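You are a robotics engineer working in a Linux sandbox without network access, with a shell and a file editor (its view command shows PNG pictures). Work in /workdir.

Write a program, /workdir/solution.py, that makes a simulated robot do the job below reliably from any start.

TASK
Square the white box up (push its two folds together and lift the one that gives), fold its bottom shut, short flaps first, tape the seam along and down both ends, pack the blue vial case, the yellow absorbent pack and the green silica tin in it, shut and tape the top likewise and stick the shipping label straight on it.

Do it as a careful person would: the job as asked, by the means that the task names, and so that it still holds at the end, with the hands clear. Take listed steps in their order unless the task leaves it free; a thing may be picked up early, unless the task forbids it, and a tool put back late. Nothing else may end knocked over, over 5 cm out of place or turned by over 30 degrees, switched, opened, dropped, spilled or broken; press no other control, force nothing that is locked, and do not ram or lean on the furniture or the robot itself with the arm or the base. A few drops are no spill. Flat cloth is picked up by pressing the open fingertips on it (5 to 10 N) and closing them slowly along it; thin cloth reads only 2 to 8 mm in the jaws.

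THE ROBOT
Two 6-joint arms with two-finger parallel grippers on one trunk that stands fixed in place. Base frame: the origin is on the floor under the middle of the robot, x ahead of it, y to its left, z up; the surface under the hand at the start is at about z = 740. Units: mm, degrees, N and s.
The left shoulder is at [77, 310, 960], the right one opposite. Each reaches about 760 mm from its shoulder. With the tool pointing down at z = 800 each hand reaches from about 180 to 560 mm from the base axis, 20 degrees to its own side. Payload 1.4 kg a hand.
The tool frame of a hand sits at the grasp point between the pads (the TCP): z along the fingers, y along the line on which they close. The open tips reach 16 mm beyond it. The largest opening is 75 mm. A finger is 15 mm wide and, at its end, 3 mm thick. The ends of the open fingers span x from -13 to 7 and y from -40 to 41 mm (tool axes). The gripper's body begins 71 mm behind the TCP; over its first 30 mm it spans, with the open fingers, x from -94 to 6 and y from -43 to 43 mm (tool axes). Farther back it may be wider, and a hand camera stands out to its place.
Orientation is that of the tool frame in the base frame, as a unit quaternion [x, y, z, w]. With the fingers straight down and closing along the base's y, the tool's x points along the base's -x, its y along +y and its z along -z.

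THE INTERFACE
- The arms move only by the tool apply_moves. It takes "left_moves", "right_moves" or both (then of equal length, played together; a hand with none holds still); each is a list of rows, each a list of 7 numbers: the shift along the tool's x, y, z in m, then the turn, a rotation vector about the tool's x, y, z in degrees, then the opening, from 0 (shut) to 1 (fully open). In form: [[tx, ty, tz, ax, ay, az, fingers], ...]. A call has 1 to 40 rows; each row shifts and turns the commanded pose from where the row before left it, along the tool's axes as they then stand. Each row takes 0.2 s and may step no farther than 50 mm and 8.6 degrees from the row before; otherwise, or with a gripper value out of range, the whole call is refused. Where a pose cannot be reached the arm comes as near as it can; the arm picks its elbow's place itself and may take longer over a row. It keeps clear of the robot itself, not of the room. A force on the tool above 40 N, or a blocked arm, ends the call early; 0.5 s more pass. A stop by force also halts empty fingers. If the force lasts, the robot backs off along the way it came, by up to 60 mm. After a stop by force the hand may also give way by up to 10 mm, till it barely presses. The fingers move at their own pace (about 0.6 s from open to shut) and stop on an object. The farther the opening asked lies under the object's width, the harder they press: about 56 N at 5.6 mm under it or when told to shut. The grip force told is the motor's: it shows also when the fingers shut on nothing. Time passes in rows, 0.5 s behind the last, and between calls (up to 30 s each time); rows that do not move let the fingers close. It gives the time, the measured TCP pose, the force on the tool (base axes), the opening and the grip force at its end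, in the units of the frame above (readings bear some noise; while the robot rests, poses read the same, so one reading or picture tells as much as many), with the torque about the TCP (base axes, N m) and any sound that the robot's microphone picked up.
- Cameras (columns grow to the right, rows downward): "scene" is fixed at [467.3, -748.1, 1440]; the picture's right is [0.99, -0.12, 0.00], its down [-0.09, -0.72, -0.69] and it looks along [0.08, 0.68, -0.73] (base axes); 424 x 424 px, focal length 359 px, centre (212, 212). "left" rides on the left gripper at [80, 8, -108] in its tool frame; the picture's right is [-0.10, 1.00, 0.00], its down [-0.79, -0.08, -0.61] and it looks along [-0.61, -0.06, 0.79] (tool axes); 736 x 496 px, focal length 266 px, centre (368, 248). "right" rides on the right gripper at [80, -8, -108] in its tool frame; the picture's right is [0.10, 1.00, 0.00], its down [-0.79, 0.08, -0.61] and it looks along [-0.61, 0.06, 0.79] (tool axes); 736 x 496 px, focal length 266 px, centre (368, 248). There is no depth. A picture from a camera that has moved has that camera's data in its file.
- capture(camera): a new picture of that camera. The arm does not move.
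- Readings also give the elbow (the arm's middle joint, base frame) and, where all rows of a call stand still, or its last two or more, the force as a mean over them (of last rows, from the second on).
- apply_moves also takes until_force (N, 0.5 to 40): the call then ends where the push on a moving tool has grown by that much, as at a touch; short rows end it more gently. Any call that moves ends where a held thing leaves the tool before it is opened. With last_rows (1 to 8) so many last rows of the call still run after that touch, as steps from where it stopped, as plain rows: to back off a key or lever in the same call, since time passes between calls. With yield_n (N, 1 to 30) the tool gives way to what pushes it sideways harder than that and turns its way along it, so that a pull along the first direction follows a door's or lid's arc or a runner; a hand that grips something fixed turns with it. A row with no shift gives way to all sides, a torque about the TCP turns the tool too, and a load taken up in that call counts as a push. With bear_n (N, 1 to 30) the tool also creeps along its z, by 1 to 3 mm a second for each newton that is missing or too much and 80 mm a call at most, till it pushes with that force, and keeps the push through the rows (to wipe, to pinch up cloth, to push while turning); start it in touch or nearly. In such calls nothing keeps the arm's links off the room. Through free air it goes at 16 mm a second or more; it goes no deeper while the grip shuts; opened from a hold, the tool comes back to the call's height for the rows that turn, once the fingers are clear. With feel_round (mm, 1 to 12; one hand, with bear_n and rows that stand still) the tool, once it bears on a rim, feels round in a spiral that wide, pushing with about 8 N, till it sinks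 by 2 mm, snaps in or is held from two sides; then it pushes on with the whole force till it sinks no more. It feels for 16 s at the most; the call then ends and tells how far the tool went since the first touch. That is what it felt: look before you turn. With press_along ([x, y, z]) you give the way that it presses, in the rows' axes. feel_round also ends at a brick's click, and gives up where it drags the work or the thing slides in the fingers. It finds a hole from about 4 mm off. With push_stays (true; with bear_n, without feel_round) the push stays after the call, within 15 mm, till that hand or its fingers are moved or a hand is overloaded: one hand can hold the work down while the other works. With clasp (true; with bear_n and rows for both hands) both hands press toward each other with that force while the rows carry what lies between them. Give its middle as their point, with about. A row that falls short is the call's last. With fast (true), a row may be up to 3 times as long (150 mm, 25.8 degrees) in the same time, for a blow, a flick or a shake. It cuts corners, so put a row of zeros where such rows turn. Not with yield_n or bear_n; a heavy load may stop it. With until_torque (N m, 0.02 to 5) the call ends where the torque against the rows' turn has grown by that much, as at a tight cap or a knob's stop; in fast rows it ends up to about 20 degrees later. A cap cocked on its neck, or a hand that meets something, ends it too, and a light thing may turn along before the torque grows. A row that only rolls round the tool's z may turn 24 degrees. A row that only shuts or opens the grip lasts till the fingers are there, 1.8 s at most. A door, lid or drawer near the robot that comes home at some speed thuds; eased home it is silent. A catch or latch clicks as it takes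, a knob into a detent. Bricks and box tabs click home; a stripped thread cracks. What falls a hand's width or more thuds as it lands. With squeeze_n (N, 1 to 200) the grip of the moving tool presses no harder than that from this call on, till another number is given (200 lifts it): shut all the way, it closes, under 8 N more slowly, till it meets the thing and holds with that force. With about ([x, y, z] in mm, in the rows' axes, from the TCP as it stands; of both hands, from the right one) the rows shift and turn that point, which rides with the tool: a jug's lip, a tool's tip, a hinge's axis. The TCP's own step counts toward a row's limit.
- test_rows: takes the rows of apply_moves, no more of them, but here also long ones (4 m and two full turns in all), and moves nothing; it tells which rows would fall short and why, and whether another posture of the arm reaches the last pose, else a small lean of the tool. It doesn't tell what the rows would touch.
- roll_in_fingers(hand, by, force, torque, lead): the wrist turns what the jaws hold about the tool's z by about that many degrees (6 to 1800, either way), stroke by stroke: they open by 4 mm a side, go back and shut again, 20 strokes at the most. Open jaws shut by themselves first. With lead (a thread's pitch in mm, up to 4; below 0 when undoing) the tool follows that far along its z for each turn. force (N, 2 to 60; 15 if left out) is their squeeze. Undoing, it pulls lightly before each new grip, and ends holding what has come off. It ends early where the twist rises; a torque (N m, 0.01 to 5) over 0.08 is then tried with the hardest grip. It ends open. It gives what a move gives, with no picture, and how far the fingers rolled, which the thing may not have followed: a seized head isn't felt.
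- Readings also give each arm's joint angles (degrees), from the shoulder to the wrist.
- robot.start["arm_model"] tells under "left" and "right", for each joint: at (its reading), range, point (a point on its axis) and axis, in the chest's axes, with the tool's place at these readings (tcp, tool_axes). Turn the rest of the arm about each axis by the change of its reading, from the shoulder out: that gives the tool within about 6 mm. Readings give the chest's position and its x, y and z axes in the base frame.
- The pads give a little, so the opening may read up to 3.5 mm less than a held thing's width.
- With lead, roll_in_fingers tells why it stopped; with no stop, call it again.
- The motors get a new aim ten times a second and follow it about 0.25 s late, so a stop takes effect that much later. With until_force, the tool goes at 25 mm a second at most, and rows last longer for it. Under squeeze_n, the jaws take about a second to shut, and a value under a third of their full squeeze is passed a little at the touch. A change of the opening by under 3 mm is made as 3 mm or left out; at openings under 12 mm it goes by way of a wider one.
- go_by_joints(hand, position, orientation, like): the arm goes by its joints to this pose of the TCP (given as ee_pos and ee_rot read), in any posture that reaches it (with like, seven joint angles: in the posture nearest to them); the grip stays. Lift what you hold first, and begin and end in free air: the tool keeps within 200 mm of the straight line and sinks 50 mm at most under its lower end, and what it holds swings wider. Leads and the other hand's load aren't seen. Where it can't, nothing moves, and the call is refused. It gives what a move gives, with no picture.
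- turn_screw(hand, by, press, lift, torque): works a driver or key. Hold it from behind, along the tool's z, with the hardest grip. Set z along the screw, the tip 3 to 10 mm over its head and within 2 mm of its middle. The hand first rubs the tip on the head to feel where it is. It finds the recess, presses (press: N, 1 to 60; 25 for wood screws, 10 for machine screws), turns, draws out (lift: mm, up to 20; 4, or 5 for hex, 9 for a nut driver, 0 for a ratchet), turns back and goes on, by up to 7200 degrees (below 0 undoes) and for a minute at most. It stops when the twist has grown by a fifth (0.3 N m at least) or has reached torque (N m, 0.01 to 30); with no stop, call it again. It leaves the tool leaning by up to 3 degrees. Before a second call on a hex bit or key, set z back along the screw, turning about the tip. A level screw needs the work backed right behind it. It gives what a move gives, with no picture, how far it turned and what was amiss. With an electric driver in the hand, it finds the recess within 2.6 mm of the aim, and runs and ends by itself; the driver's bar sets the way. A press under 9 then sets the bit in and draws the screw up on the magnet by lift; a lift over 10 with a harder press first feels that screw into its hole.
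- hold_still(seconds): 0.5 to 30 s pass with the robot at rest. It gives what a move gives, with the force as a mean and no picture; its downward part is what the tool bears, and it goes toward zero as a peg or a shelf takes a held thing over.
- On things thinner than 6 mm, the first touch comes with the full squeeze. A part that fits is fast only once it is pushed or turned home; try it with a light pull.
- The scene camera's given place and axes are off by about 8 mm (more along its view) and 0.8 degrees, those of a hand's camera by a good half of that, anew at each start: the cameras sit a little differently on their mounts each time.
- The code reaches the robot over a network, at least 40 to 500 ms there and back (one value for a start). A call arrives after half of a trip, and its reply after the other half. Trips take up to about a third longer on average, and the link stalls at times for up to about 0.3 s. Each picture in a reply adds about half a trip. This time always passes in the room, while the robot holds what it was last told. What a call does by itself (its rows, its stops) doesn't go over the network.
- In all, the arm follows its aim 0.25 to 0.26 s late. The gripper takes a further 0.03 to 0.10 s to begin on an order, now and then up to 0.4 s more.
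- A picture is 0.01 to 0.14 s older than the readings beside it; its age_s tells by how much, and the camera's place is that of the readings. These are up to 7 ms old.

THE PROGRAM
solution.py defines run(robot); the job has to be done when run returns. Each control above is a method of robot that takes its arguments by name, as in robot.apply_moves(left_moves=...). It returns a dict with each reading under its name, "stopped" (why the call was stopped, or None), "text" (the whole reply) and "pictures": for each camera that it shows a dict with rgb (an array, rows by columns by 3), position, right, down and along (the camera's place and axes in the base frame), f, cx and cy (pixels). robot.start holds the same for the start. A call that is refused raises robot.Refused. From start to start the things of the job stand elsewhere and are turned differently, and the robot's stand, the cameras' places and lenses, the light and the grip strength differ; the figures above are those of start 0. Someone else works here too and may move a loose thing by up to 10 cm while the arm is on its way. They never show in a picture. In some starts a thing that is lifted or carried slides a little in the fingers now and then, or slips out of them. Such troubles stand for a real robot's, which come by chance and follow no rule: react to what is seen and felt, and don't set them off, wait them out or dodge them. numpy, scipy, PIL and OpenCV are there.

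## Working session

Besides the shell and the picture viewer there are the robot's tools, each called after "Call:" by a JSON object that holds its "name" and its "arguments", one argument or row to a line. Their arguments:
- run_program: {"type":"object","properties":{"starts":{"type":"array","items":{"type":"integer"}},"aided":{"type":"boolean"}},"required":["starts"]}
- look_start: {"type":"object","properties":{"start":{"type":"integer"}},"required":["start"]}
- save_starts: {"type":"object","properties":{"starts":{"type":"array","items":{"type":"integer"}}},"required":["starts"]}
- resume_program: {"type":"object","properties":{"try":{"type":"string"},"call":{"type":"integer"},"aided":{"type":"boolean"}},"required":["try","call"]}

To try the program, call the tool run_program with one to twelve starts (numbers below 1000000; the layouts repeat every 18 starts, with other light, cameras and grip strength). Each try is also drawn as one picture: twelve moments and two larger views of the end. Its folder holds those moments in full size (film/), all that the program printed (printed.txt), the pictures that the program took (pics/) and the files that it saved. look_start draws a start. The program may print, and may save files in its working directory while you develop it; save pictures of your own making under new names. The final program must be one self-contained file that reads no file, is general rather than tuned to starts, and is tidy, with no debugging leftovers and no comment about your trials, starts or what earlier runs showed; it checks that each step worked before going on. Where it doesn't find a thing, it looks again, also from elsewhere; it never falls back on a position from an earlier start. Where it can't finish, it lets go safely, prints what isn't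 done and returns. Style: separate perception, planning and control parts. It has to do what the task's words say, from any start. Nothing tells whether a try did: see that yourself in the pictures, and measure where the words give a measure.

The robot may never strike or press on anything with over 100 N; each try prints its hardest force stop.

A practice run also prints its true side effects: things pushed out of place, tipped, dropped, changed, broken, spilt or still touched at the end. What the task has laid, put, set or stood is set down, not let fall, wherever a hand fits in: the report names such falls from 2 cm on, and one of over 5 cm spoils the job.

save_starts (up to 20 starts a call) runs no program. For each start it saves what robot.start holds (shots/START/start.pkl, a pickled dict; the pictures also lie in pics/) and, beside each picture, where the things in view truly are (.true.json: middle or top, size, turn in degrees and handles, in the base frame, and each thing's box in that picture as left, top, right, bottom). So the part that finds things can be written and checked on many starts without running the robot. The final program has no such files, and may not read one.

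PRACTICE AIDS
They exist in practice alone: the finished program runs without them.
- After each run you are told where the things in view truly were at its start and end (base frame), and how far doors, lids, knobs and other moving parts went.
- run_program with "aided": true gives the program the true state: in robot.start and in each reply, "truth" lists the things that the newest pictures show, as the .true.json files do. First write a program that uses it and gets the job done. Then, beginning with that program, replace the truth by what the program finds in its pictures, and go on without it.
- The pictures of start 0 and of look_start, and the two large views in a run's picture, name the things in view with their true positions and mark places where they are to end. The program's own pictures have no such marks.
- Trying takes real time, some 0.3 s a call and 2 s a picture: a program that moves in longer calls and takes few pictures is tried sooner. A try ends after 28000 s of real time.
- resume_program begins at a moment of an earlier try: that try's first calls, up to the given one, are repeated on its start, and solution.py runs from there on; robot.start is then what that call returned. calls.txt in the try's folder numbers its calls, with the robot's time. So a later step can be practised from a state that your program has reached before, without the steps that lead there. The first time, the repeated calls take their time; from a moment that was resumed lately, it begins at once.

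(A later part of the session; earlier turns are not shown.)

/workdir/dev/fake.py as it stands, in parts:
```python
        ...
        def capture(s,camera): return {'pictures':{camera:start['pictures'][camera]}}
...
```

View /workdir/runs/138_start122/film.png

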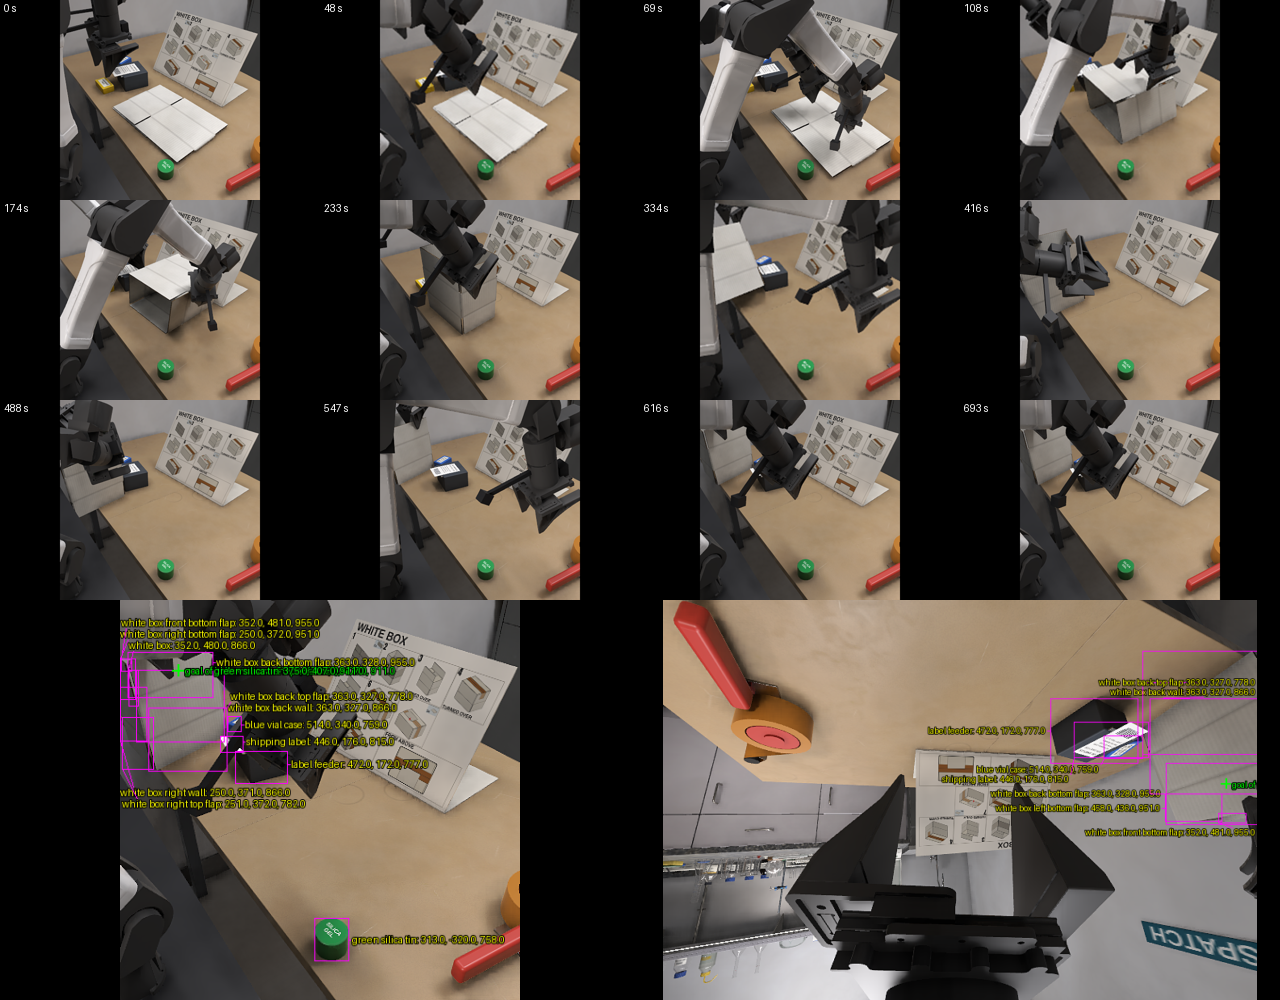

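```bash
cd /workdir; cat src/g_job.py
```

```text
# ======================================================================================
# The job
# ======================================================================================

# Postures of the left arm from which its camera sees the table; the right arm mirrors them.
SURVEY = ((-29, -42, 145, 18, 24, -59), (-53, -42, 149, 23, -53, 20), (-25, 15, 95, 50, 0, -25),
          (14, 10, 95, 58, 0, 0), (16, 10, 104, 29, 63, 99), (-55, -15, 111, 70, -19, 95),
          (30, 30, 103, 62, 60, -81), (-10, -25, 125, 45, 10, 0))
LOOKOUTS = (SURVEY[7], SURVEY[0], SURVEY[1], SURVEY[3])
UNKNOWN_TABLE = [block((900, 0, 790), (1280, 2000, 100)), block((900, 0, 900), (520, 2000, 400))]


class Worker:
    """Looks, makes room, and picks things up and puts them down."""

    def __init__(self, robot):
        self.arms = Arms(robot)
        self.eyes = Eyes(robot, self.arms)
        self.bench = Bench()
        self.things = self.bench.things
        self.homes = {}
        self.movable = set(ITEM_SIZE)

    @property
    def free_hands(self):
        return [hand for hand in HANDS if not self.arms.load[hand]]

    def named(self, names):
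        return [self.things[name] for name in names]

    def travel(self, **goals):
        self.arms.travel([*self.bench.blocks(), self.bench.table, *self.bench.floor], **goals)

    def planner(self, *things):
        return Planner(self.bench, self.arms.offsets, *things)

    def survey(self):
        self.arms.anchor(*HANDS)
        views, readings = [], []
        for posture in SURVEY:
            self.arms.travel(TRUNK + UNKNOWN_TABLE, **postured(posture, HANDS))
            views += self.eyes.look(*(CAMERAS if posture in LOOKOUTS[::2] else HANDS))
            readings += [self.arms.readings(hand) for hand in HANDS]
        self.eyes.calibrate(views, readings, self.bench)
        for name in (FLAT, *LOOSE):
            if name not in self.things:
                self.see(name)

    def lookouts(self):
        """Gives the views from where the hands are, and then those from one place after another."""
        yield self.eyes.look()
        for posture in LOOKOUTS:
            self.travel(**postured(posture, self.free_hands))
            yield self.eyes.look()

    def glance(self, name, views, *states):
        """Looks for a thing in some views, and tells whether it was found."""
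        self.bench.review(views, name)
        return self.bench.find(name, views, states)

    def seek(self, name, *states):
        return any(self.glance(name, views, *states) for views in accumulate(self.lookouts()))

    def see(self, name, *states):
        if not self.seek(name, *states):
            if name in ITEM_SIZE:
                self.things.pop(name, None)
            raise Trouble(f"the {name} is not to be seen")
        return self.things[name]

    def moved_in(self, look):
        """The names of the things that a look shows to have left their places."""
        before = dict(self.things)
        look()
        return [name for name, thing in self.things.items() if has_moved(before[name], thing)]

    def check_unmoved(self, look):
        moved = self.moved_in(look)
        if moved:
            raise Trouble(f"the {moved[0]} has been moved")

    def taped_share(self, points):
        """The share of some points on the box at which tape is seen."""
        for views in self.lookouts():
            share = share_coloured(points, "taped card", views, self.bench.blocks())
            if share is not None:
                return share
        raise Trouble("the work is not to be seen")

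    def make_room(self, recipe, name, *also):
        """Moves what has to be moved for a recipe, and gives it with all its values settled."""
        content_with = AMPLE
        for _ in range(7):
            plan = self.planner(*self.named((name, *also))).plan(recipe, self.movable, content_with)
            if plan.in_the_way:
                self.set_aside(plan.in_the_way[0], plan.script.sweep)
            elif plan.place:
                self.shift(name, plan.place)
                content_with = BEARABLE - 1
            else:
                return recipe.given(**plan.values)
            recipe = recipe.like(plan.values)
        raise Trouble(f"no room can be made to work on the {name}")

    def prepare(self, recipe, *names):
        """Takes the hands to the first pose of a recipe, and gives it settled for the things as seen from there."""
        for _ in range(4):
            settled = self.make_room(recipe, *names)
            self.travel(**settled(*self.named(names))["ready"][0].aims)
            self.arms.anchor(*HANDS)
            if not self.moved_in(partial(self.see, names[-1])):
                self.travel(**settled(*self.named(names))["ready"][0].aims)
                return settled
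        raise Trouble("things do not stay where they are")

    def script(self, recipe, *names):
        return self.prepare(recipe, *names)(*self.named(names))

    def shift(self, name, goal):
        recipe = dragging if name == FLAT or self.things[name].lean > 30 else shifting
        script = self.script(recipe.given(goal=goal), name)
        self.arms.follow(script["take"], 5)
        self.arms.follow(script["shift"], 7, 2)
        self.bench.put(self.things[name].at(goal))
        self.arms.follow(script["leave"])
        self.see(name)

    def pick_up(self, name, hand, script):
        thing = self.things[name]
        self.arms.follow(script["near"], 10)
        self.check_unmoved(lambda: self.glance(name, self.eyes.look(hand, "scene")))
        self.arms.follow(script["take"], 10)
        self.arms.grip(thing.holding.squeeze, **{hand: 0.0})
        if not self.grips(hand, thing):
            raise Trouble(f"the {name} is not in the fingers")
        self.homes.setdefault(name, thing.place)
        self.arms.load[hand] = Load(thing, script.grasp)
        del self.things[name]
        self.arms.follow(script["lift"], 10)
        self.check_hold(hand)

    def grips(self, hand, thing):
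        return abs(self.arms.width(hand) - thing.holding.width) < 7

    def check_hold(self, hand):
        thing = self.arms.load[hand].thing
        if not self.grips(hand, thing):
            raise Trouble(f"the {thing.name} has slipped from the fingers")

    def put_down(self, hand, place):
        """Sets what a hand carries down from just above a place, and lets go of it."""
        thing, grasp = self.arms.load[hand]
        self.arms.move(5, **{hand: place @ grasp})
        self.arms.load[hand] = None
        self.bench.put(thing.at(place))
        self.arms.grip(**{hand: thing.holding.opening})
        self.arms.move(12, **{hand: (place @ grasp).backed(75)})

    def move_thing(self, name, hand, script):
        self.pick_up(name, hand, script)
        self.arms.follow(script["carry"], 20, 5)
        self.check_unmoved(lambda: self.bench.review(self.eyes.look(hand, "scene")))
        self.put_down(hand, script.result.place)
        self.see(name)

    def set_aside(self, name, sweep):
        """Moves an item out of the way of a sweep, or at least to where it can be gripped."""
        item, hand = self.things[name], nearer_hand(self.things[name])
        self.movable.discard(name)
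        try:
            spot = self.planner(item).free_spot(hand, sweep)
            self.move_thing(name, hand, self.script(setting_aside.given(hand=hand, spot=spot), name))
        except NoRoom:
            script = self.script(drawing_in.given(hand=nearer_hand(self.things[name])), name)
            self.bench.put(script.result)
            self.arms.follow(script["draw"], 5)
            self.see(name)
        finally:
            self.movable.add(name)

    def put_back(self, hand):
        """Sets what a hand carries down where it was taken from."""
        thing, grasp = self.arms.load[hand]
        self.travel(**{**REST, hand: (thing.place @ grasp).raised(60)})
        self.check_hold(hand)
        self.put_down(hand, thing.place)

    def let_go(self):
        """Frees both hands after a mishap and takes them to rest."""
        self.arms.relax(*HANDS)
        for hand in HANDS:
            if self.arms.load[hand] and not self.grips(hand, self.arms.load[hand].thing):
                self.arms.load[hand] = None
        for hand in self.free_hands:
            with suppress(Trouble):
                self.arms.withdraw(hand)
        for hand in HANDS:
            if self.arms.load[hand] and self.arms.load[hand].thing.name != LABEL:
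                self.put_back(hand)
        self.travel(**REST)


def postured(posture, hands):
    return {hand: Aim(tool_at(hand, mirrored(hand, posture)), 1.0) for hand in hands}


def has_moved(before, after, by=16, turned_by=8):
    distance, angle = before.place.apart(after.place)
    return distance > by or before.on_side != after.on_side or not before.is_round and angle > turned_by


def nearer_hand(thing):
    return "left" if thing.place.p[1] > 0 else "right"


ATTEMPTS = 7


class Job(Worker):
    """The steps of the task. Each can be taken up again from the state in which a mishap has left it."""

    def __init__(self, robot):
        super().__init__(robot)
        self.packed = {}

    def steps(self):
        return [("find the things", self.survey),
                ("square the box up", self.square_up),
                ("stand the box on end", self.stand_up),
                ("fold the bottom's short flaps in", self.fold_short),
                ("shut and tape the bottom", self.shut_and_tape),
                ("turn the box over", self.turn_over),
                *((f"pack the {name}", partial(self.pack, name)) for name in STOWAGE),
                ("fold the top's short flaps in", self.fold_short),
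                ("shut and tape the top", self.shut_and_tape),
                ("put the tape gun back", self.return_gun),
                ("stick the label on", self.stick_label)]

    def persist(self, step):
        for attempt in range(ATTEMPTS):
            try:
                if attempt and self.things:
                    self.recover()
                return step()
            except Trouble as trouble:
                print(f"A try failed, as {trouble}.")
        raise Trouble(f"{ATTEMPTS} tries in a row failed")

    def recover(self):
        """Frees the hands and finds out how the box stands and where things that were lost now are."""
        self.let_go()
        if FLAT in self.things and not self.seek(FLAT):
            self.bench.put(Carton(BOX, self.things.pop(FLAT).place @ lying(30), tip=90.0, lean=60.0))
        if BOX in self.things:
            self.see(BOX, *self.box.upsets)
        if GUN not in self.things:
            self.see(GUN)
        for name in set(ITEM_SIZE) - set(self.things) - set(self.packed):
            if self.seek(name) and BOX in self.things:
                if self.box.surrounds(self.things[name]):
                    self.packed[name] = self.things.pop(name)

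    @property
    def box(self):
        return self.things[BOX]

    def change_box(self, **changes):
        self.bench.put(replace(self.box, **changes))

    def tip_of(self, hand):
        return self.arms.tool(hand) @ self.arms.aim[hand].at

    def lift_fold(self):
        """Brings the fold of the flat box half way up, and gives the script by which that goes on."""
        recipe = self.prepare(opening.given(height=UPPER_LAYER), FLAT)
        flat, height, wanted = self.things[FLAT], UPPER_LAYER + 2, UPPER_LAYER
        self.arms.follow(recipe(flat)["sound"], 4)
        table = self.tip_of("right")[2]
        for _ in range(14):
            script = recipe(flat, height=height)
            self.arms.follow(script["take"], 4)
            reached, span = self.tip_of("right")[2] - table, self.tip_of("left") - self.tip_of("right")
            if self.arms.pushing("right") @ unit(span) < 5:
                self.arms.move(8, left=script["take"][0].aims["left"], right=script["ready"][0].aims["right"])
                height, wanted = height - 3, wanted - 0.7
                continue
            if -1.3 < reached - wanted < 0.8:
                self.arms.follow(script["lift"], 5)
                if np.linalg.norm(self.tip_of("left") - self.tip_of("right")) < np.linalg.norm(span) - 9:
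                    self.things.pop(FLAT)
                    return script
                self.arms.follow(script["lift"][-2:2:-1] + script["take"][-1:], 5)
                wanted += 1.0
            self.arms.follow(script["take"][-2::-1], 5)
            height += wanted - reached
        raise Trouble("the fold does not give")

    def square_up(self):
        if FLAT in self.things:
            script = self.lift_fold()
        elif self.box.lean > 30:
            script = self.script(reopening, BOX)
            self.arms.follow(script["sound"][:1] + script["take"] + script.get("lift", []), 4)
        else:
            return
        self.bench.put(script.result)
        self.arms.follow(script["raise"] + script["clear"], 5)
        self.travel(left=REST["left"])
        self.arms.follow(script["shear"], 6)
        if self.arms.miss("right")[2] < -7:
            raise Trouble("the finger has come off the fold")
        self.arms.follow(script["over"], 6)
        if self.see(BOX, *self.box.upsets[2:]).lean > 30:
            raise Trouble("the box has sprung back too far")

    def stand_up(self):
        self.square_up()
        if self.box.tip == 0:
            return
        recipe = self.prepare(standing_up, BOX)
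        script = recipe(self.box, sole=12)
        self.arms.follow(script["take"], 8)
        self.arms.grip(25, left=0.0, right=0.0)
        self.arms.follow(script["turn"], 8, 2.5)
        self.arms.follow(script["rest"], 3)
        hanging = self.arms.borne()
        for sole in np.arange(8, -6, -1.5):
            script = recipe(self.box, sole=sole)
            self.arms.follow(script["rest"], 3)
            if self.arms.borne() - hanging > 7:
                break
        self.arms.grip(3, left=0.0, right=0.0)
        self.arms.follow(script["swing"], 3)
        before = self.box
        self.bench.put(script.result)
        self.arms.grip(left=0.5, right=0.5)
        self.arms.follow(script["leave"], 10)
        if self.see(BOX, before).tip != 0:
            raise Trouble("the box has not stood up")

    def lay_down(self):
        script, before = self.script(laying_down, BOX), self.box
        self.arms.follow(script["take"], 4)
        self.arms.follow(script["turn"], 6)
        self.bench.put(script.result)
        self.arms.follow(script["leave"], 4)
        if self.see(BOX, before).tip != 90:
            raise Trouble("the box has not lain down")

    def turn_over(self):
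        if not self.box.bottom_shut:
            self.change_box(tip=180.0, lean=0.0, flaps=UPRIGHT, bottom_shut=True)
        if self.box.tip == 180:
            self.lay_down()
        self.stand_up()

    def bend(self, recipe, hand, flap):
        script = self.script(recipe.given(hand=hand, flap=flap), BOX)
        self.bench.put(script.result)
        self.arms.follow(script["take"], 10)
        self.arms.follow(script["bend"], 6, 4, squeeze=25)
        self.arms.follow(script["leave"], 12)

    def least_folded(self, flaps):
        """The smallest angle by which some flaps are seen to be folded in, once the hands are out of the way."""
        self.change_box(in_doubt=flaps)
        self.travel(**REST)
        self.see(BOX)
        return min(self.box.flaps[flap] for flap in flaps)

    def push_flaps(self, recipe):
        script = self.script(recipe, BOX)
        self.change_box(in_doubt=script.result.in_doubt)
        self.arms.follow(script["fold"], 6, 4)
        self.bench.put(script.result)
        self.arms.follow(script["leave"], 10, 4)
        return self.least_folded(script.result.in_doubt)

    def bend_short(self):
        for hand, flap in zip(HANDS, SHORT_FLAPS):
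            if self.box.flaps[flap] < 10:
                self.bend(bending_short, hand, flap)
        return self.least_folded(SHORT_FLAPS)

    def fold_short(self):
        """The long flaps on which the box has stood may lean in and catch the short ones; they are then splayed."""
        self.make_room(folding_short, BOX)
        if self.bend_short() < 7 and self.box.bottom_shut:
            for flap in LONG_FLAPS:
                self.bend(splaying, "left", flap)
            self.bend_short()
        if self.push_flaps(folding_short) < 70:
            raise Trouble("a short flap has sprung back too far")
        self.bench.put(self.box.folded(90, *SHORT_FLAPS))

    def fold_long(self):
        for flap in LONG_FLAPS:
            if self.box.flaps[flap] < 20:
                self.bend(bending_long, "left", flap)
        if self.push_flaps(folding_long) < 36:
            raise Trouble("a long flap has sprung back too far")

    def shut_and_tape(self):
        if GUN not in self.homes:
            self.park_gun()
        if self.box.flaps != SHUT:
            self.make_room(taping.given(grasp=WORKING_GRASP), BOX, GUN)
            if min(self.box.flaps[2:]) < 36:
                self.fold_long()
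                self.make_room(taping.given(grasp=WORKING_GRASP), BOX, GUN)
            self.pick_up(GUN, "right", self.script_for_gun(taking_gun))
            self.check_gun()
            self.tape()
            self.put_back("right")
            self.see(GUN)
        box = self.see(BOX).frame
        if self.taped_share(box @ SEAM) < 0.8 or self.taped_share(box @ TAIL) < 0.5:
            self.bench.put(self.box.expected(65, *LONG_FLAPS))
            raise Trouble("the tape does not cover the seam")

    def park_gun(self):
        """Where the gun cannot be gripped, it is first slid nearer."""
        for _ in range(4):
            try:
                return self.move_thing(GUN, "right", self.script(parking_gun, GUN))
            except NoRoom:
                self.haul_gun()
        raise NoRoom("there is no room to grip the tape gun")

    def haul_gun(self):
        script = self.script(hauling_gun, GUN)
        self.homes.setdefault(GUN, self.things[GUN].place)
        self.arms.follow(script["take"], 5)
        self.arms.grip(30, right=0.0)
        if self.arms.width("right") < 15:
            raise Trouble("the fingers have missed the boss of the tape gun")
        self.arms.follow(script["haul"], 5)
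        self.bench.put(script.result)
        self.arms.follow(script["leave"], 8)
        self.see(GUN)

    def script_for_gun(self, recipe, *beside):
        try:
            return self.script(recipe, *beside, GUN)
        except NoRoom:
            self.park_gun()
            return self.script(recipe, *beside, GUN)

    def check_gun(self):
        hub = self.arms.tool("right") @ self.arms.load["right"].grasp.inverse @ Frame(HUB)
        if self.arms.width("right") > HOLDING[GUN].width + 2 or slide_in_jaws(hub, *self.eyes.look("right")) > 8:
            raise Trouble("the tape gun has slid in the fingers")

    def check_box(self, views):
        before = self.box
        if not self.bench.find(BOX, views) or has_moved(before, self.box):
            raise Trouble("the box has been moved")

    def true_grasp(self):
        """The grasp of the gun, corrected across the seam by how the left hand's camera sees its tape."""
        grasp = self.arms.load["right"].grasp
        view = self.eyes.look("left", hiding=["left"])
        self.check_box(view + self.eyes.look("scene"))
        held = self.arms.aim["right"].tool @ grasp.inverse
        off = fit_across(LOOSE_TAPE.at(held), held.R[:, 2], view, self.box.model.blocks)
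        if off is None:
            raise Trouble("the tape is not to be seen in the gun")
        return grasp.shifted(-off * UP)

    def tape(self):
        gun, grasp = self.arms.load["right"]
        plan = self.planner(self.box, gun).plan(taping.given(grasp=grasp).here())
        self.travel(**plan.script["ready"][0].aims)
        self.check_gun()
        recipe = taping.given(grasp=self.true_grasp()).like(plan.values).here()
        recipe = recipe.given(**self.planner(self.box, gun).plan(recipe).values)
        self.change_box(in_doubt=LONG_FLAPS)
        self.start_tape(partial(recipe, self.box, gun))
        self.finish_tape(partial(recipe, crept(self.box, self.eyes.look("scene"), self.bench.blocks(BOX)), gun))
        self.change_box(flaps=SHUT, in_doubt=())

    def start_tape(self, script_of):
        """Runs the tape up the first end wall and far enough along the seam to hold the flaps, and changes the hold."""
        script = script_of()
        self.arms.follow(script["ready"], 8)
        self.arms.follow(script["hold"], 4)
        self.arms.follow(script["wall"] + script["corner"], 4)
        if "rip" not in self.arms.heard:
            raise Trouble("the tape has not taken hold on the end wall")
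        self.arms.follow(script["start"], 4)
        for clearance in (24, 38, None):
            if self.arms.lag("right") < 45:
                break
            if not clearance:
                raise Trouble("the roller is caught on the edge of the box")
            self.arms.follow(script_of(clearance=clearance)["corner"] + script["start"], 4)
        self.arms.follow(script["let go"], 8)
        swap = script["swap"][0]
        self.arms.travel(self.bench.blocks(BOX) + swap.worked.blocks, left=swap.aims["left"])
        self.arms.follow(script["brace"], 8)

    def finish_tape(self, script_of):
        """Runs the tape along the rest of the seam and down the second end wall, and cuts it off."""
        script = script_of()
        self.arms.follow(script["finish"] + script["down"], 4)
        for clearance in (24, 38):
            if self.arms.lag("right") > 35:
                script = script_of(clearance=clearance)
                self.arms.follow(script["down"], 4)
        self.arms.follow(script["cut"], 4)
        self.arms.follow(script["leave"], 8)

    def return_gun(self):
        home = self.things[GUN].at(self.homes[GUN])
        if has_moved(home, self.things[GUN]):
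            self.move_thing(GUN, "right", self.script_for_gun(returning_gun.given(home=home.place), BOX))
        if has_moved(home, self.things[GUN], 30, 15):
            raise Trouble("the tape gun is not back in its place")

    def prepare_packing(self, name):
        """An item that cannot be gripped in a way that suits the box is first laid elsewhere."""
        base = self.packed[CASE].size[2] if name == TIN else 0
        for _ in range(3):
            try:
                return self.prepare(packing.given(hand=nearer_hand(self.things[name]), base=base), BOX, name)
            except NoRoom:
                self.set_aside(name, bulk(self.box.model))
        raise NoRoom(f"there is no room to pack the {name}")

    def carry_in(self, name):
        recipe = self.prepare_packing(name)
        item, hand = self.things[name], recipe.values["hand"]
        script = recipe(self.box, item)
        self.pick_up(name, hand, script)
        self.travel(**{hand: script["above"][0].aims[hand]._replace(grip=0.0)})
        self.check_hold(hand)
        self.check_box(self.eyes.look())
        script = recipe(self.box, item)
        way_in = [pose.aims[hand]._replace(grip=0.0) for pose in script["above"] + script["lower"]]
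        self.arms.move(10, **{hand: way_in[:-1]})
        self.arms.move(5, **{hand: way_in[-1]})
        self.arms.load[hand], self.packed[name] = None, item
        self.arms.grip(**{hand: script["leave"][0].aims[hand].grip})
        self.arms.follow(script["leave"], 12)

    def pack(self, name):
        if name in self.things:
            self.carry_in(name)
        view = self.eyes.look(self.prepare(peering, BOX).values["hand"])
        if (share_coloured(self.box.frame @ INSIDE, MODELS[name].colours[0], view, ()) or 0) < 0.005:
            self.packed.pop(name, None)
            raise Trouble(f"the {name} is not to be seen in the box")
        self.packed.setdefault(name, Item(name, self.box.place))

    def peel_label(self):
        recipe = self.make_room(peeling, FEEDER)
        self.make_room(labelling.given(grasp=recipe(self.things[FEEDER]).grasp), BOX)
        script = self.script(peeling.like(recipe.values).given(flipped=recipe.values["flipped"]), FEEDER)
        feeder = self.things[FEEDER].place
        self.arms.follow(script["take"], 5)
        self.arms.grip(left=0.0)
        if self.arms.width("left") > 1.5:
            raise Trouble("the fingers have caught the feeder's edge")
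        self.arms.follow(script["peel"], 5)
        if (share_coloured(feeder @ LABEL_BED, "pale", self.eyes.look("left"), ()) or 0) > 0.35:
            raise Trouble("the label has not come off the feeder")
        self.bench.put(Thing(BARE_FEEDER, self.things.pop(FEEDER).place))
        self.arms.load["left"] = Load(Thing(LABEL, feeder), script.grasp)

    def lay_label(self):
        script = self.script(labelling.given(grasp=self.arms.load["left"].grasp).here(), BOX)
        self.arms.load["left"] = None
        self.arms.follow(script["lay"], 4)
        self.arms.follow(script["press"], 6)
        self.arms.follow(script["let go"], 4)
        self.travel(**script["away"][0].aims)
        self.arms.follow(script["dab"], 14)
        self.travel(**REST)

    def stick_label(self):
        if FEEDER in self.things:
            self.peel_label()
        if self.arms.load["left"]:
            self.lay_label()
        box = self.see(BOX).frame
        if all(self.taped_share(box @ (UNDER_LABEL * vec(1, half, 1))) > 0.15 for half in (-1, 1)):
            raise Trouble("the label is not where it should be on the box")


def run(robot):
    job = Job(robot)
    steps = job.steps()
    try:
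        while steps:
            job.persist(steps[0][1])
            steps.pop(0)
    except Exception as failure:
        print(f"Giving up, as {failure}. Not done: " + "; ".join(what for what, _ in steps) + ".")
        for tidy in (job.let_go, job.return_gun) if job.homes.get(GUN) else (job.let_go,):
            with suppress(Exception):
                tidy()
    else:
        print("The box is packed, taped and labelled.")
```

```bash
cd /workdir; ls runs/138_start122/pics | grep png | tr '\n' ' '; ls runs/138_start105/pics | grep png | tr '\n' ' '; cat dev/sheet.py
```

```text
000_left.png 000_right.png 000_scene.png 004_left.png 005_right.png 008_left.png 009_right.png 010_scene.png 012_left.png 013_right.png 016_left.png 017_right.png 020_left.png 021_right.png 023_left.png 024_right.png 028_left.png 029_right.png 032_left.png 033_right.png 034_scene.png 039_left.png 040_right.png 041_scene.png 048_left.png 049_right.png 050_scene.png 055_left.png 056_right.png 057_scene.png 072_left.png 073_right.png 074_scene.png 079_left.png 080_right.png 081_scene.png 087_left.png 088_right.png 089_scene.png 094_left.png 095_right.png 096_scene.png 109_left.png 110_right.png 111_scene.png 115_left.png 116_right.png 117_scene.png 126_left.png 127_right.png 128_scene.png 130_left.png 131_right.png 132_scene.png 134_left.png 136_right.png 137_scene.png 140_left.png 141_right.png 142_scene.png 145_left.png 146_right.png 147_scene.png 156_left.png 157_right.png 158_scene.png 160_left.png 161_right.png 162_scene.png 164_left.png 165_right.png 166_scene.png 168_left.png 169_right.png 170_scene.png 172_left.png 173_right.png 174_scene.png 183_left.png 184_right.png 185_scene.png 187_left.png 188_right.png 189_scene.png 191_left.png 192_right.png 193_scene.png 195_left.png 196_right.png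 197_scene.png 200_left.png 201_right.png 202_scene.png 211_left.png 212_right.png 213_scene.png 221_left.png 222_right.png 223_scene.png 231_left.png 232_right.png 233_scene.png 241_left.png 242_right.png 243_scene.png 000_left.png 000_right.png 000_scene.png 005_left.png 006_right.png 009_left.png 010_right.png 011_scene.png 013_left.png 014_right.png 017_left.png 018_right.png 021_left.png 022_right.png 024_left.png 025_right.png 030_left.png 032_right.png 035_left.png 036_right.png 037_scene.png """sheet.py RUN CAM FROM TO [STEP] [-crop l,t,r,b] [-w W]"""
import sys, glob, os, cv2, numpy as np
a = sys.argv[1:]
def opt(k, d):
    if k in a:
        i = a.index(k); v = a[i+1]; del a[i:i+2]; return v
    return d
crop = opt('-crop', None); W = int(opt('-w', 212))
run, cam, lo, hi = a[0], a[1], int(a[2]), int(a[3]); step = int(a[4]) if len(a) > 4 else 1
fs = sorted(glob.glob(f'/workdir/runs/{run}/pics/*_{cam}.png'))
fs = [f for f in fs if lo <= int(os.path.basename(f).split('_')[0]) <= hi][::step]
ims = []
for f in fs:
    im = cv2.imread(f)
    if crop:
        l, t, r, b = map(int, crop.split(',')); im = im[t:b, l:r]
    im = cv2.resize(im, (W, int(W*im.shape[0]/im.shape[1])), interpolation=cv2.INTER_AREA)
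    cv2.putText(im, os.path.basename(f)[:3], (3, 14), 0, .5, (0, 255, 255), 1)
    ims.append(im)
n = max(1, 1500 // W)
while len(ims) % n: ims.append(np.zeros_like(ims[0]))
cv2.imwrite('/workdir/v/a.png', np.vstack([np.hstack(ims[i:i+n]) for i in range(0, len(ims), n)]))
```

```bash
cd /workdir; export OMP_NUM_THREADS=1; python dev/sheet.py 138_start122 scene 90 175 -w 370; cp v/a.png v/b.png; python dev/sheet.py 138_start122 left 90 150 -w 490; cp v/a.png v/c.png
```

```text
(no output)
```

View /workdir/v/b.png

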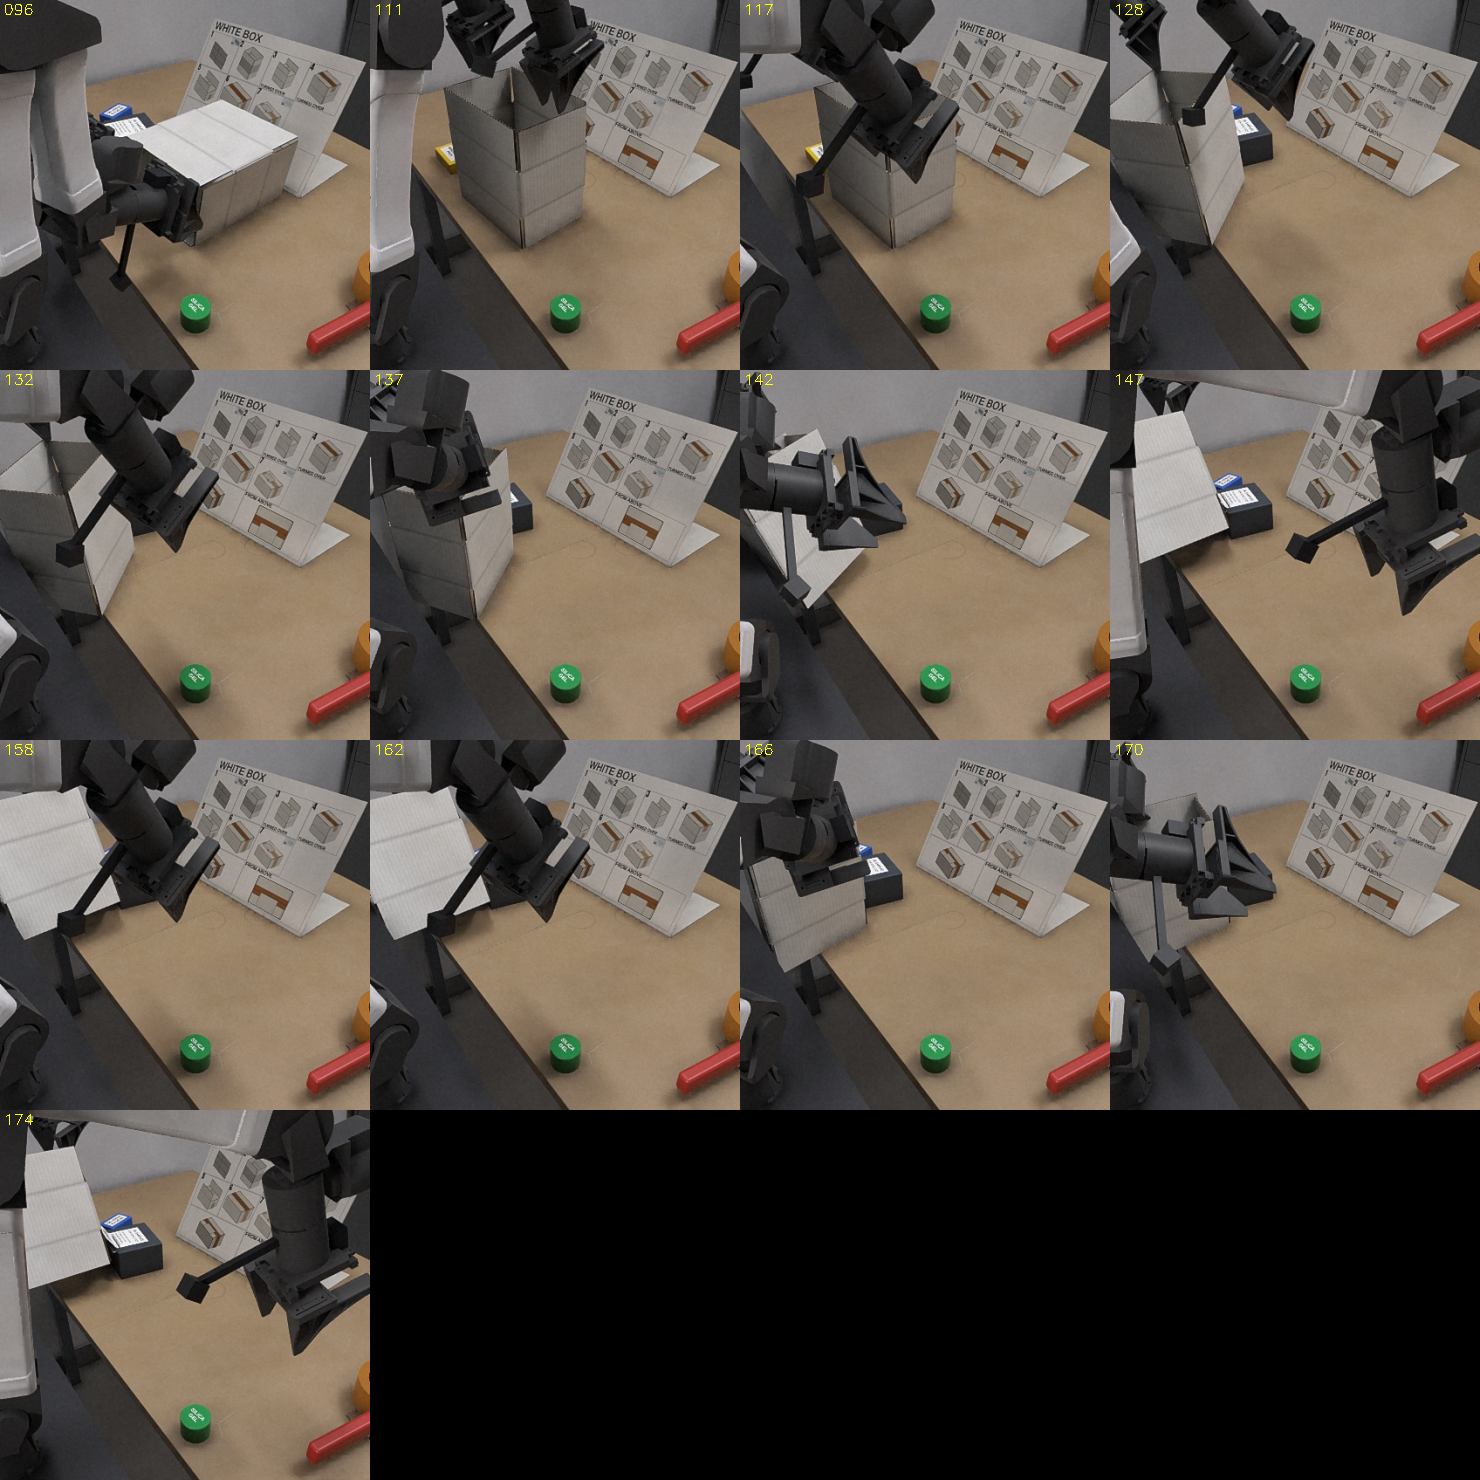

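View /workdir/v/c.png

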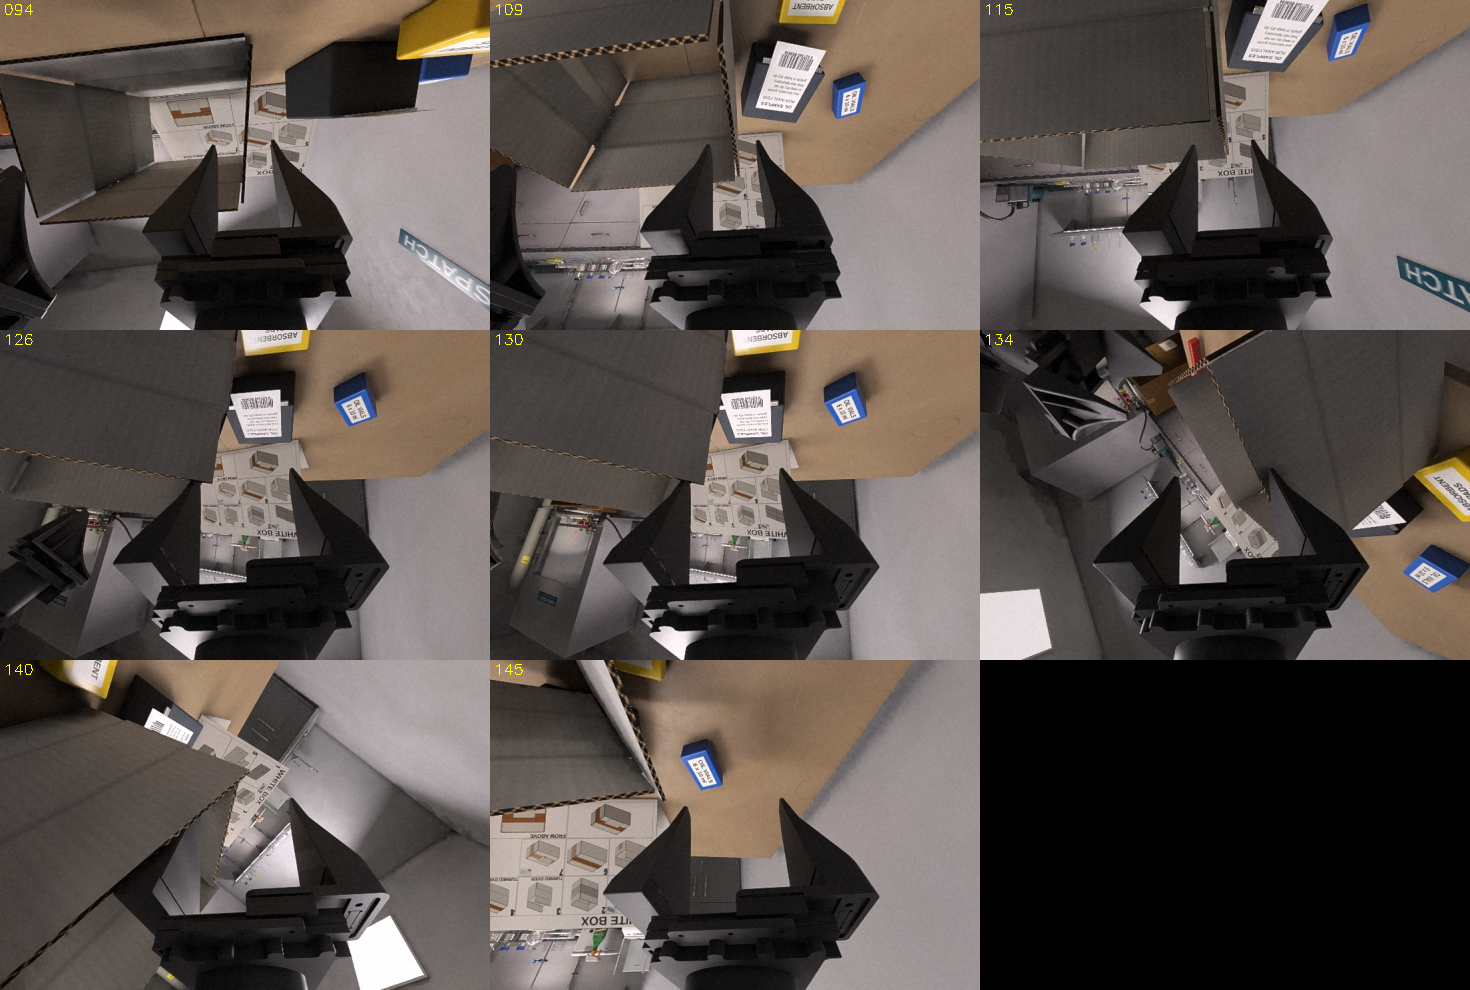

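```bash
cd /workdir; export OMP_NUM_THREADS=1; python - <<'E'
import cv2, numpy as np
r='runs/138_start122/pics/'
ims=[cv2.imread(r+f) for f in ('115_left.png','126_left.png','134_left.png','127_right.png')]
ims=[np.clip((i/255.)**0.6*255,0,255).astype(np.uint8) for i in ims]
cv2.imwrite('v/a.png',np.vstack([np.hstack(ims[:2]),np.hstack(ims[2:])]))
E
grep -n "^def \|^@" src/e_planning3.py | tr '\n' ' '; sed -n '/^def bending/,/^def folding_long/p' src/e_planning3.py
```

```text
9:def resting(hand, outward=0.0): 16:def touch(frame, point, R, into, force=0.0, grip=0.0, down=0.0): 23:def both(aim_of): 28:def way(start, goal, bow=0.0, count=4): 34:def past(start, goal, by, turned_by): 41:def lying(angle): 46:def flattened(box): 51:@recipe(tilt=(0, 14, 40), apart=(60, 110, 150), near=(-40, 10, 60), bow=(-60, 0, 60)) 52:def dragging(box, goal, tilt, apart, near, bow): 75:@recipe(left_toward=(-110, -50, -10), left_tilt=(20, 45, 70), right_toward=(10, 55, 120), right_tilt=(20, 42, 70), 78:def shifting(carton, goal, left_toward, left_tilt, right_toward, right_tilt, left_roll, right_roll, 103:@recipe(station=((450, 500, 560), (-260, -100, 100), (-25, 0, 25)), 105:def opening(box, height, left_toward, left_tilt, right_lean, right_forward): 152:@recipe(station=((470, 510, 570), (-170, -20, 130), (65, 90, 115)), 155:def standing_up(carton, x, y, yaw, pitch, last, lift, up, deep, sole=1.0): 199:def bending(carton, hand, flap, angle, along, pitch, deep, flipped, outward=0.0): 229:def on_flap(carton, flap, R, along, angle, force=0, out=HALF_CARD, radius=57): 235:@recipe(station=FOLDING_STATION, forward=(2, 8, 16), near=(-25, -8, 20)) 236:def folding_short(carton, forward, near): 256:@recipe(right_along=(-40, -15, 40), right_slant=(-0.1, 0.3, 0.9), right_tilt=(15, 30, 50), 258:def folding_long(carton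, right_along, right_slant, right_tilt, left_along, left_slant, left_tilt): 278:@recipe(station=TAPING_STATION, hold_along=(50, 68, 85), hold_tilt=(22, 32, 38), brace_along=(-30, 45, 62), 280:def taping(carton, gun, grasp, hold_along, hold_tilt, brace_along, brace_toward, brace_tilt, brace_grip, flip, 331:@recipe(station=((385, 440, 490), (-170, -10, 130), (62, 90, 118)), 333:def laying_down(carton, x, y, yaw, cant, roll, up): 354:def grasp_of(point, tilt, flipped=False, turn=0.0): 363:def carrying_grasp(tilt, flipped=False): 367:def add_taking(script, thing, hand, grasp, lift, beside=None): 380:def moving(thing, hand, grasp, goal, lift, beside=None): 391:def item_grasp(item, tilt, ahead, flipped, end, spin): 397:@recipe(tilt=(0, 16, 49), spin=(-100, 0, 100), turn=(-90, 0, 90), lift=(12, 20, 120), 399:def setting_aside(item, hand, spot, tilt, spin, turn, lift, end, flipped): 409:@recipe(toward=(-70, 0, 70), tilt=(10, 25, 38), roll=(-100, 0, 100), heading=(-70, 0, 70), distance=(60, 100, 130)) 410:def drawing_in(item, hand, toward, tilt, roll, heading, distance): 428:@recipe(toward=(-50, 0, 50), tilt=(10, 30, 70), heading=(-60, 0, 60), distance=(50, 120, 160)) 429:def hauling_gun(gun, toward, tilt, heading, distance): 450:@recipe(x=(400, 520, 640), y=(-560, -420, -250), yaw=(30, 62, 100), lift=(15, 25, 60), tilt=(-30, 20, 55), 452:def parking_gun(gun, x, y, yaw, lift, tilt, flipped): 459:@recipe(station=((400, 480, 560), (-170, -40, 130), (85, 120, 150)), lift=(20, 40, 60), tilt=(5, 20, 50)) 460:def returning_gun(carton, gun, home, lift, tilt): 464:@recipe() 465:def taking_gun(gun): 479:@recipe(station=((360, 420, 480), (-170, 0, 150), (55, 90, 125)), 482:def packing(carton, item, hand, base, tilt, ahead, along, cant, spin, end, flipped): 504:@recipe(spin=(-50, 0, 50), nod=(-18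, 0, 18), pan=(-24, 0, 24), height=(285, 305, 335), hand=list(HANDS)) 505:def peering(carton, spin, nod, pan, height, hand): 516:def pitched(grasp, pitch): 521:@recipe(swing=(-45, 0, 45), aside=(-15, 0, 15), pitch=(0, 14, 40), flipped=[False, True]) 522:def peeling(feeder, swing, aside, pitch, flipped): 535:@recipe(station=((420, 490, 560), (-230, -130, 40), (85, 128, 160)), pitch=(20, 23, 34), 537:def labelling(carton, grasp, pitch, press_toward, press_tilt, press_roll, half): def bending(carton, hand, flap, angle, along, pitch, deep, flipped, outward=0.0):
    """A hand pinches a flap and turns it about its hinge. Pushed instead, the light box would slide or shear."""
    toward = TOWARD[flap]
    pointing = vec(-toward * sin(pitch), 0, -cos(pitch))
    grasp = Frame((toward * along, 0, FLAP - deep), axes(pointing, (1 - 2 * flipped) * toward * np.cross(pointing, Y)))
    script, start, end = Script(), carton.flaps[flap], KEPT * angle

    def add(name, angle, grip, back=0, **other):
        box = carton.folded(angle, flap)
        script.add(name, box.model if back else box.without(flap), False,
                   **{hand: Aim((box.hinge(flap, angle) @ grasp).backed(back), grip)}, **other)

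    add("ready", start, 0.6, 70, **{OTHER[hand]: resting(OTHER[hand], outward)})
    add("take", start, 0.6)
    for step in (*np.linspace(start, angle, 5), (angle + end) / 2, end):
        add("bend", step, 0.0)
    add("bend", end, 0.5)
    add("leave", end, 0.5, 70)
    script.result = carton.expected(end, flap)
    return script


bending_short = recipe(FOLDING_STATION, angle=(36, 42, 50), along=(-45, -10, 25), pitch=(22, 40, 55), deep=(16, 20, 26),
                       flipped=[False])(bending)
bending_long = recipe(angle=(72, 82, 84), along=(78, 88, 92), pitch=(30, 55, 75), deep=(16, 20, 28),
                      outward=(0, 25, 50), flipped=[False, True])(bending)
splaying = recipe(FOLDING_STATION, angle=[-18], along=(0, 60, 92), pitch=(0, 30, 70), deep=(16, 20, 28),
                  outward=(0, 25, 50), flipped=[False, True])(bending)


def on_flap(carton, flap, R, along, angle, force=0, out=HALF_CARD, radius=57):
    """A fingertip on the outside of a flap, with the tool's axes given in those of the box."""
    hinge = replace(carton, lean=0.0).hinge(flap, angle)
    return touch(hinge, (TOWARD[flap] * along, out, radius), hinge.R.T @ carton.frame.R @ R, -Y, force)


@recipe(station=FOLDING_STATION, forward=(2, 8, 16), near=(-25, -8, 20))
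def folding_short(carton, forward, near):
    """Each short flap, already bent, is pushed deep into the box, so that it springs back to about level."""
    def add(name, hands, angle, tilt=32, **how):
        script.add(name, carton.without(*SHORT_FLAPS), **{hand: on_flap(
            carton, HANDS.index(hand), axes((-SIDE[hand] * tan(tilt), -tan(forward), -1), SIDE[hand] * X),
            near, angle, **how) for hand in hands})

    script = Script()
    add("ready", HANDS, 0, out=28, radius=105)
    add("fold", HANDS, 0, out=15)
    for angle, force in ((20, 0), (45, 3), (70, 4), (100, 4), (130, 4)):
        add("fold", HANDS, angle, force=force)
    for hand, (angle, tilt) in product(HANDS, ((145, 20), (160, 8), (170, 7), (160, 8), (145, 20), (130, 35))):
        add("fold", [hand], angle, tilt, force=2)
    for angle, radius in ((100, 57), (60, 57), (30, 110)):
        add("leave", HANDS, angle, radius=radius)
    script.result = carton.expected(85, *SHORT_FLAPS)
    return script


@recipe(right_along=(-40, -15, 40), right_slant=(-0.1, 0.3, 0.9), right_tilt=(15, 30, 50),
        left_along=(-10, 15, 50), left_slant=(0, 0.15, 0.6), left_tilt=(35, 52, 68))
def folding_long(carton, right_along, right_slant, right_tilt, left_along, left_slant, left_tilt):
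```

View /workdir/v/a.png

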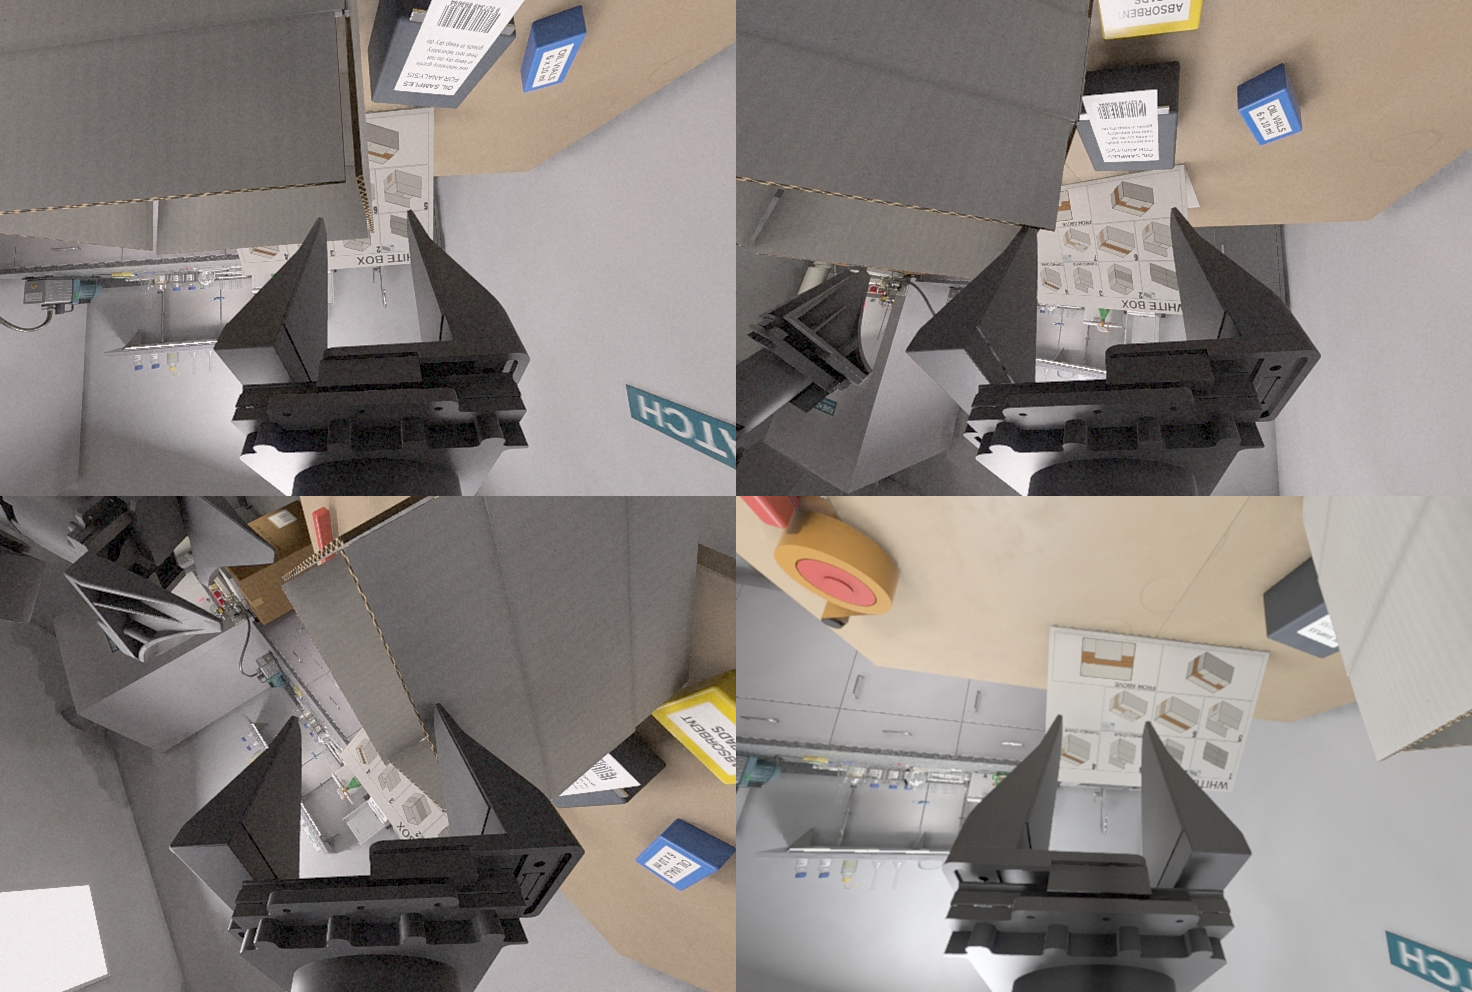

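```bash
cd /workdir; cat > solution.py <<'E'
def run(robot):
    s = robot.start
    print(s["text"][:1500])
    for c in ("left", "right", "scene"):
        robot.capture(camera=c)
E
```

```text
(no output)
```

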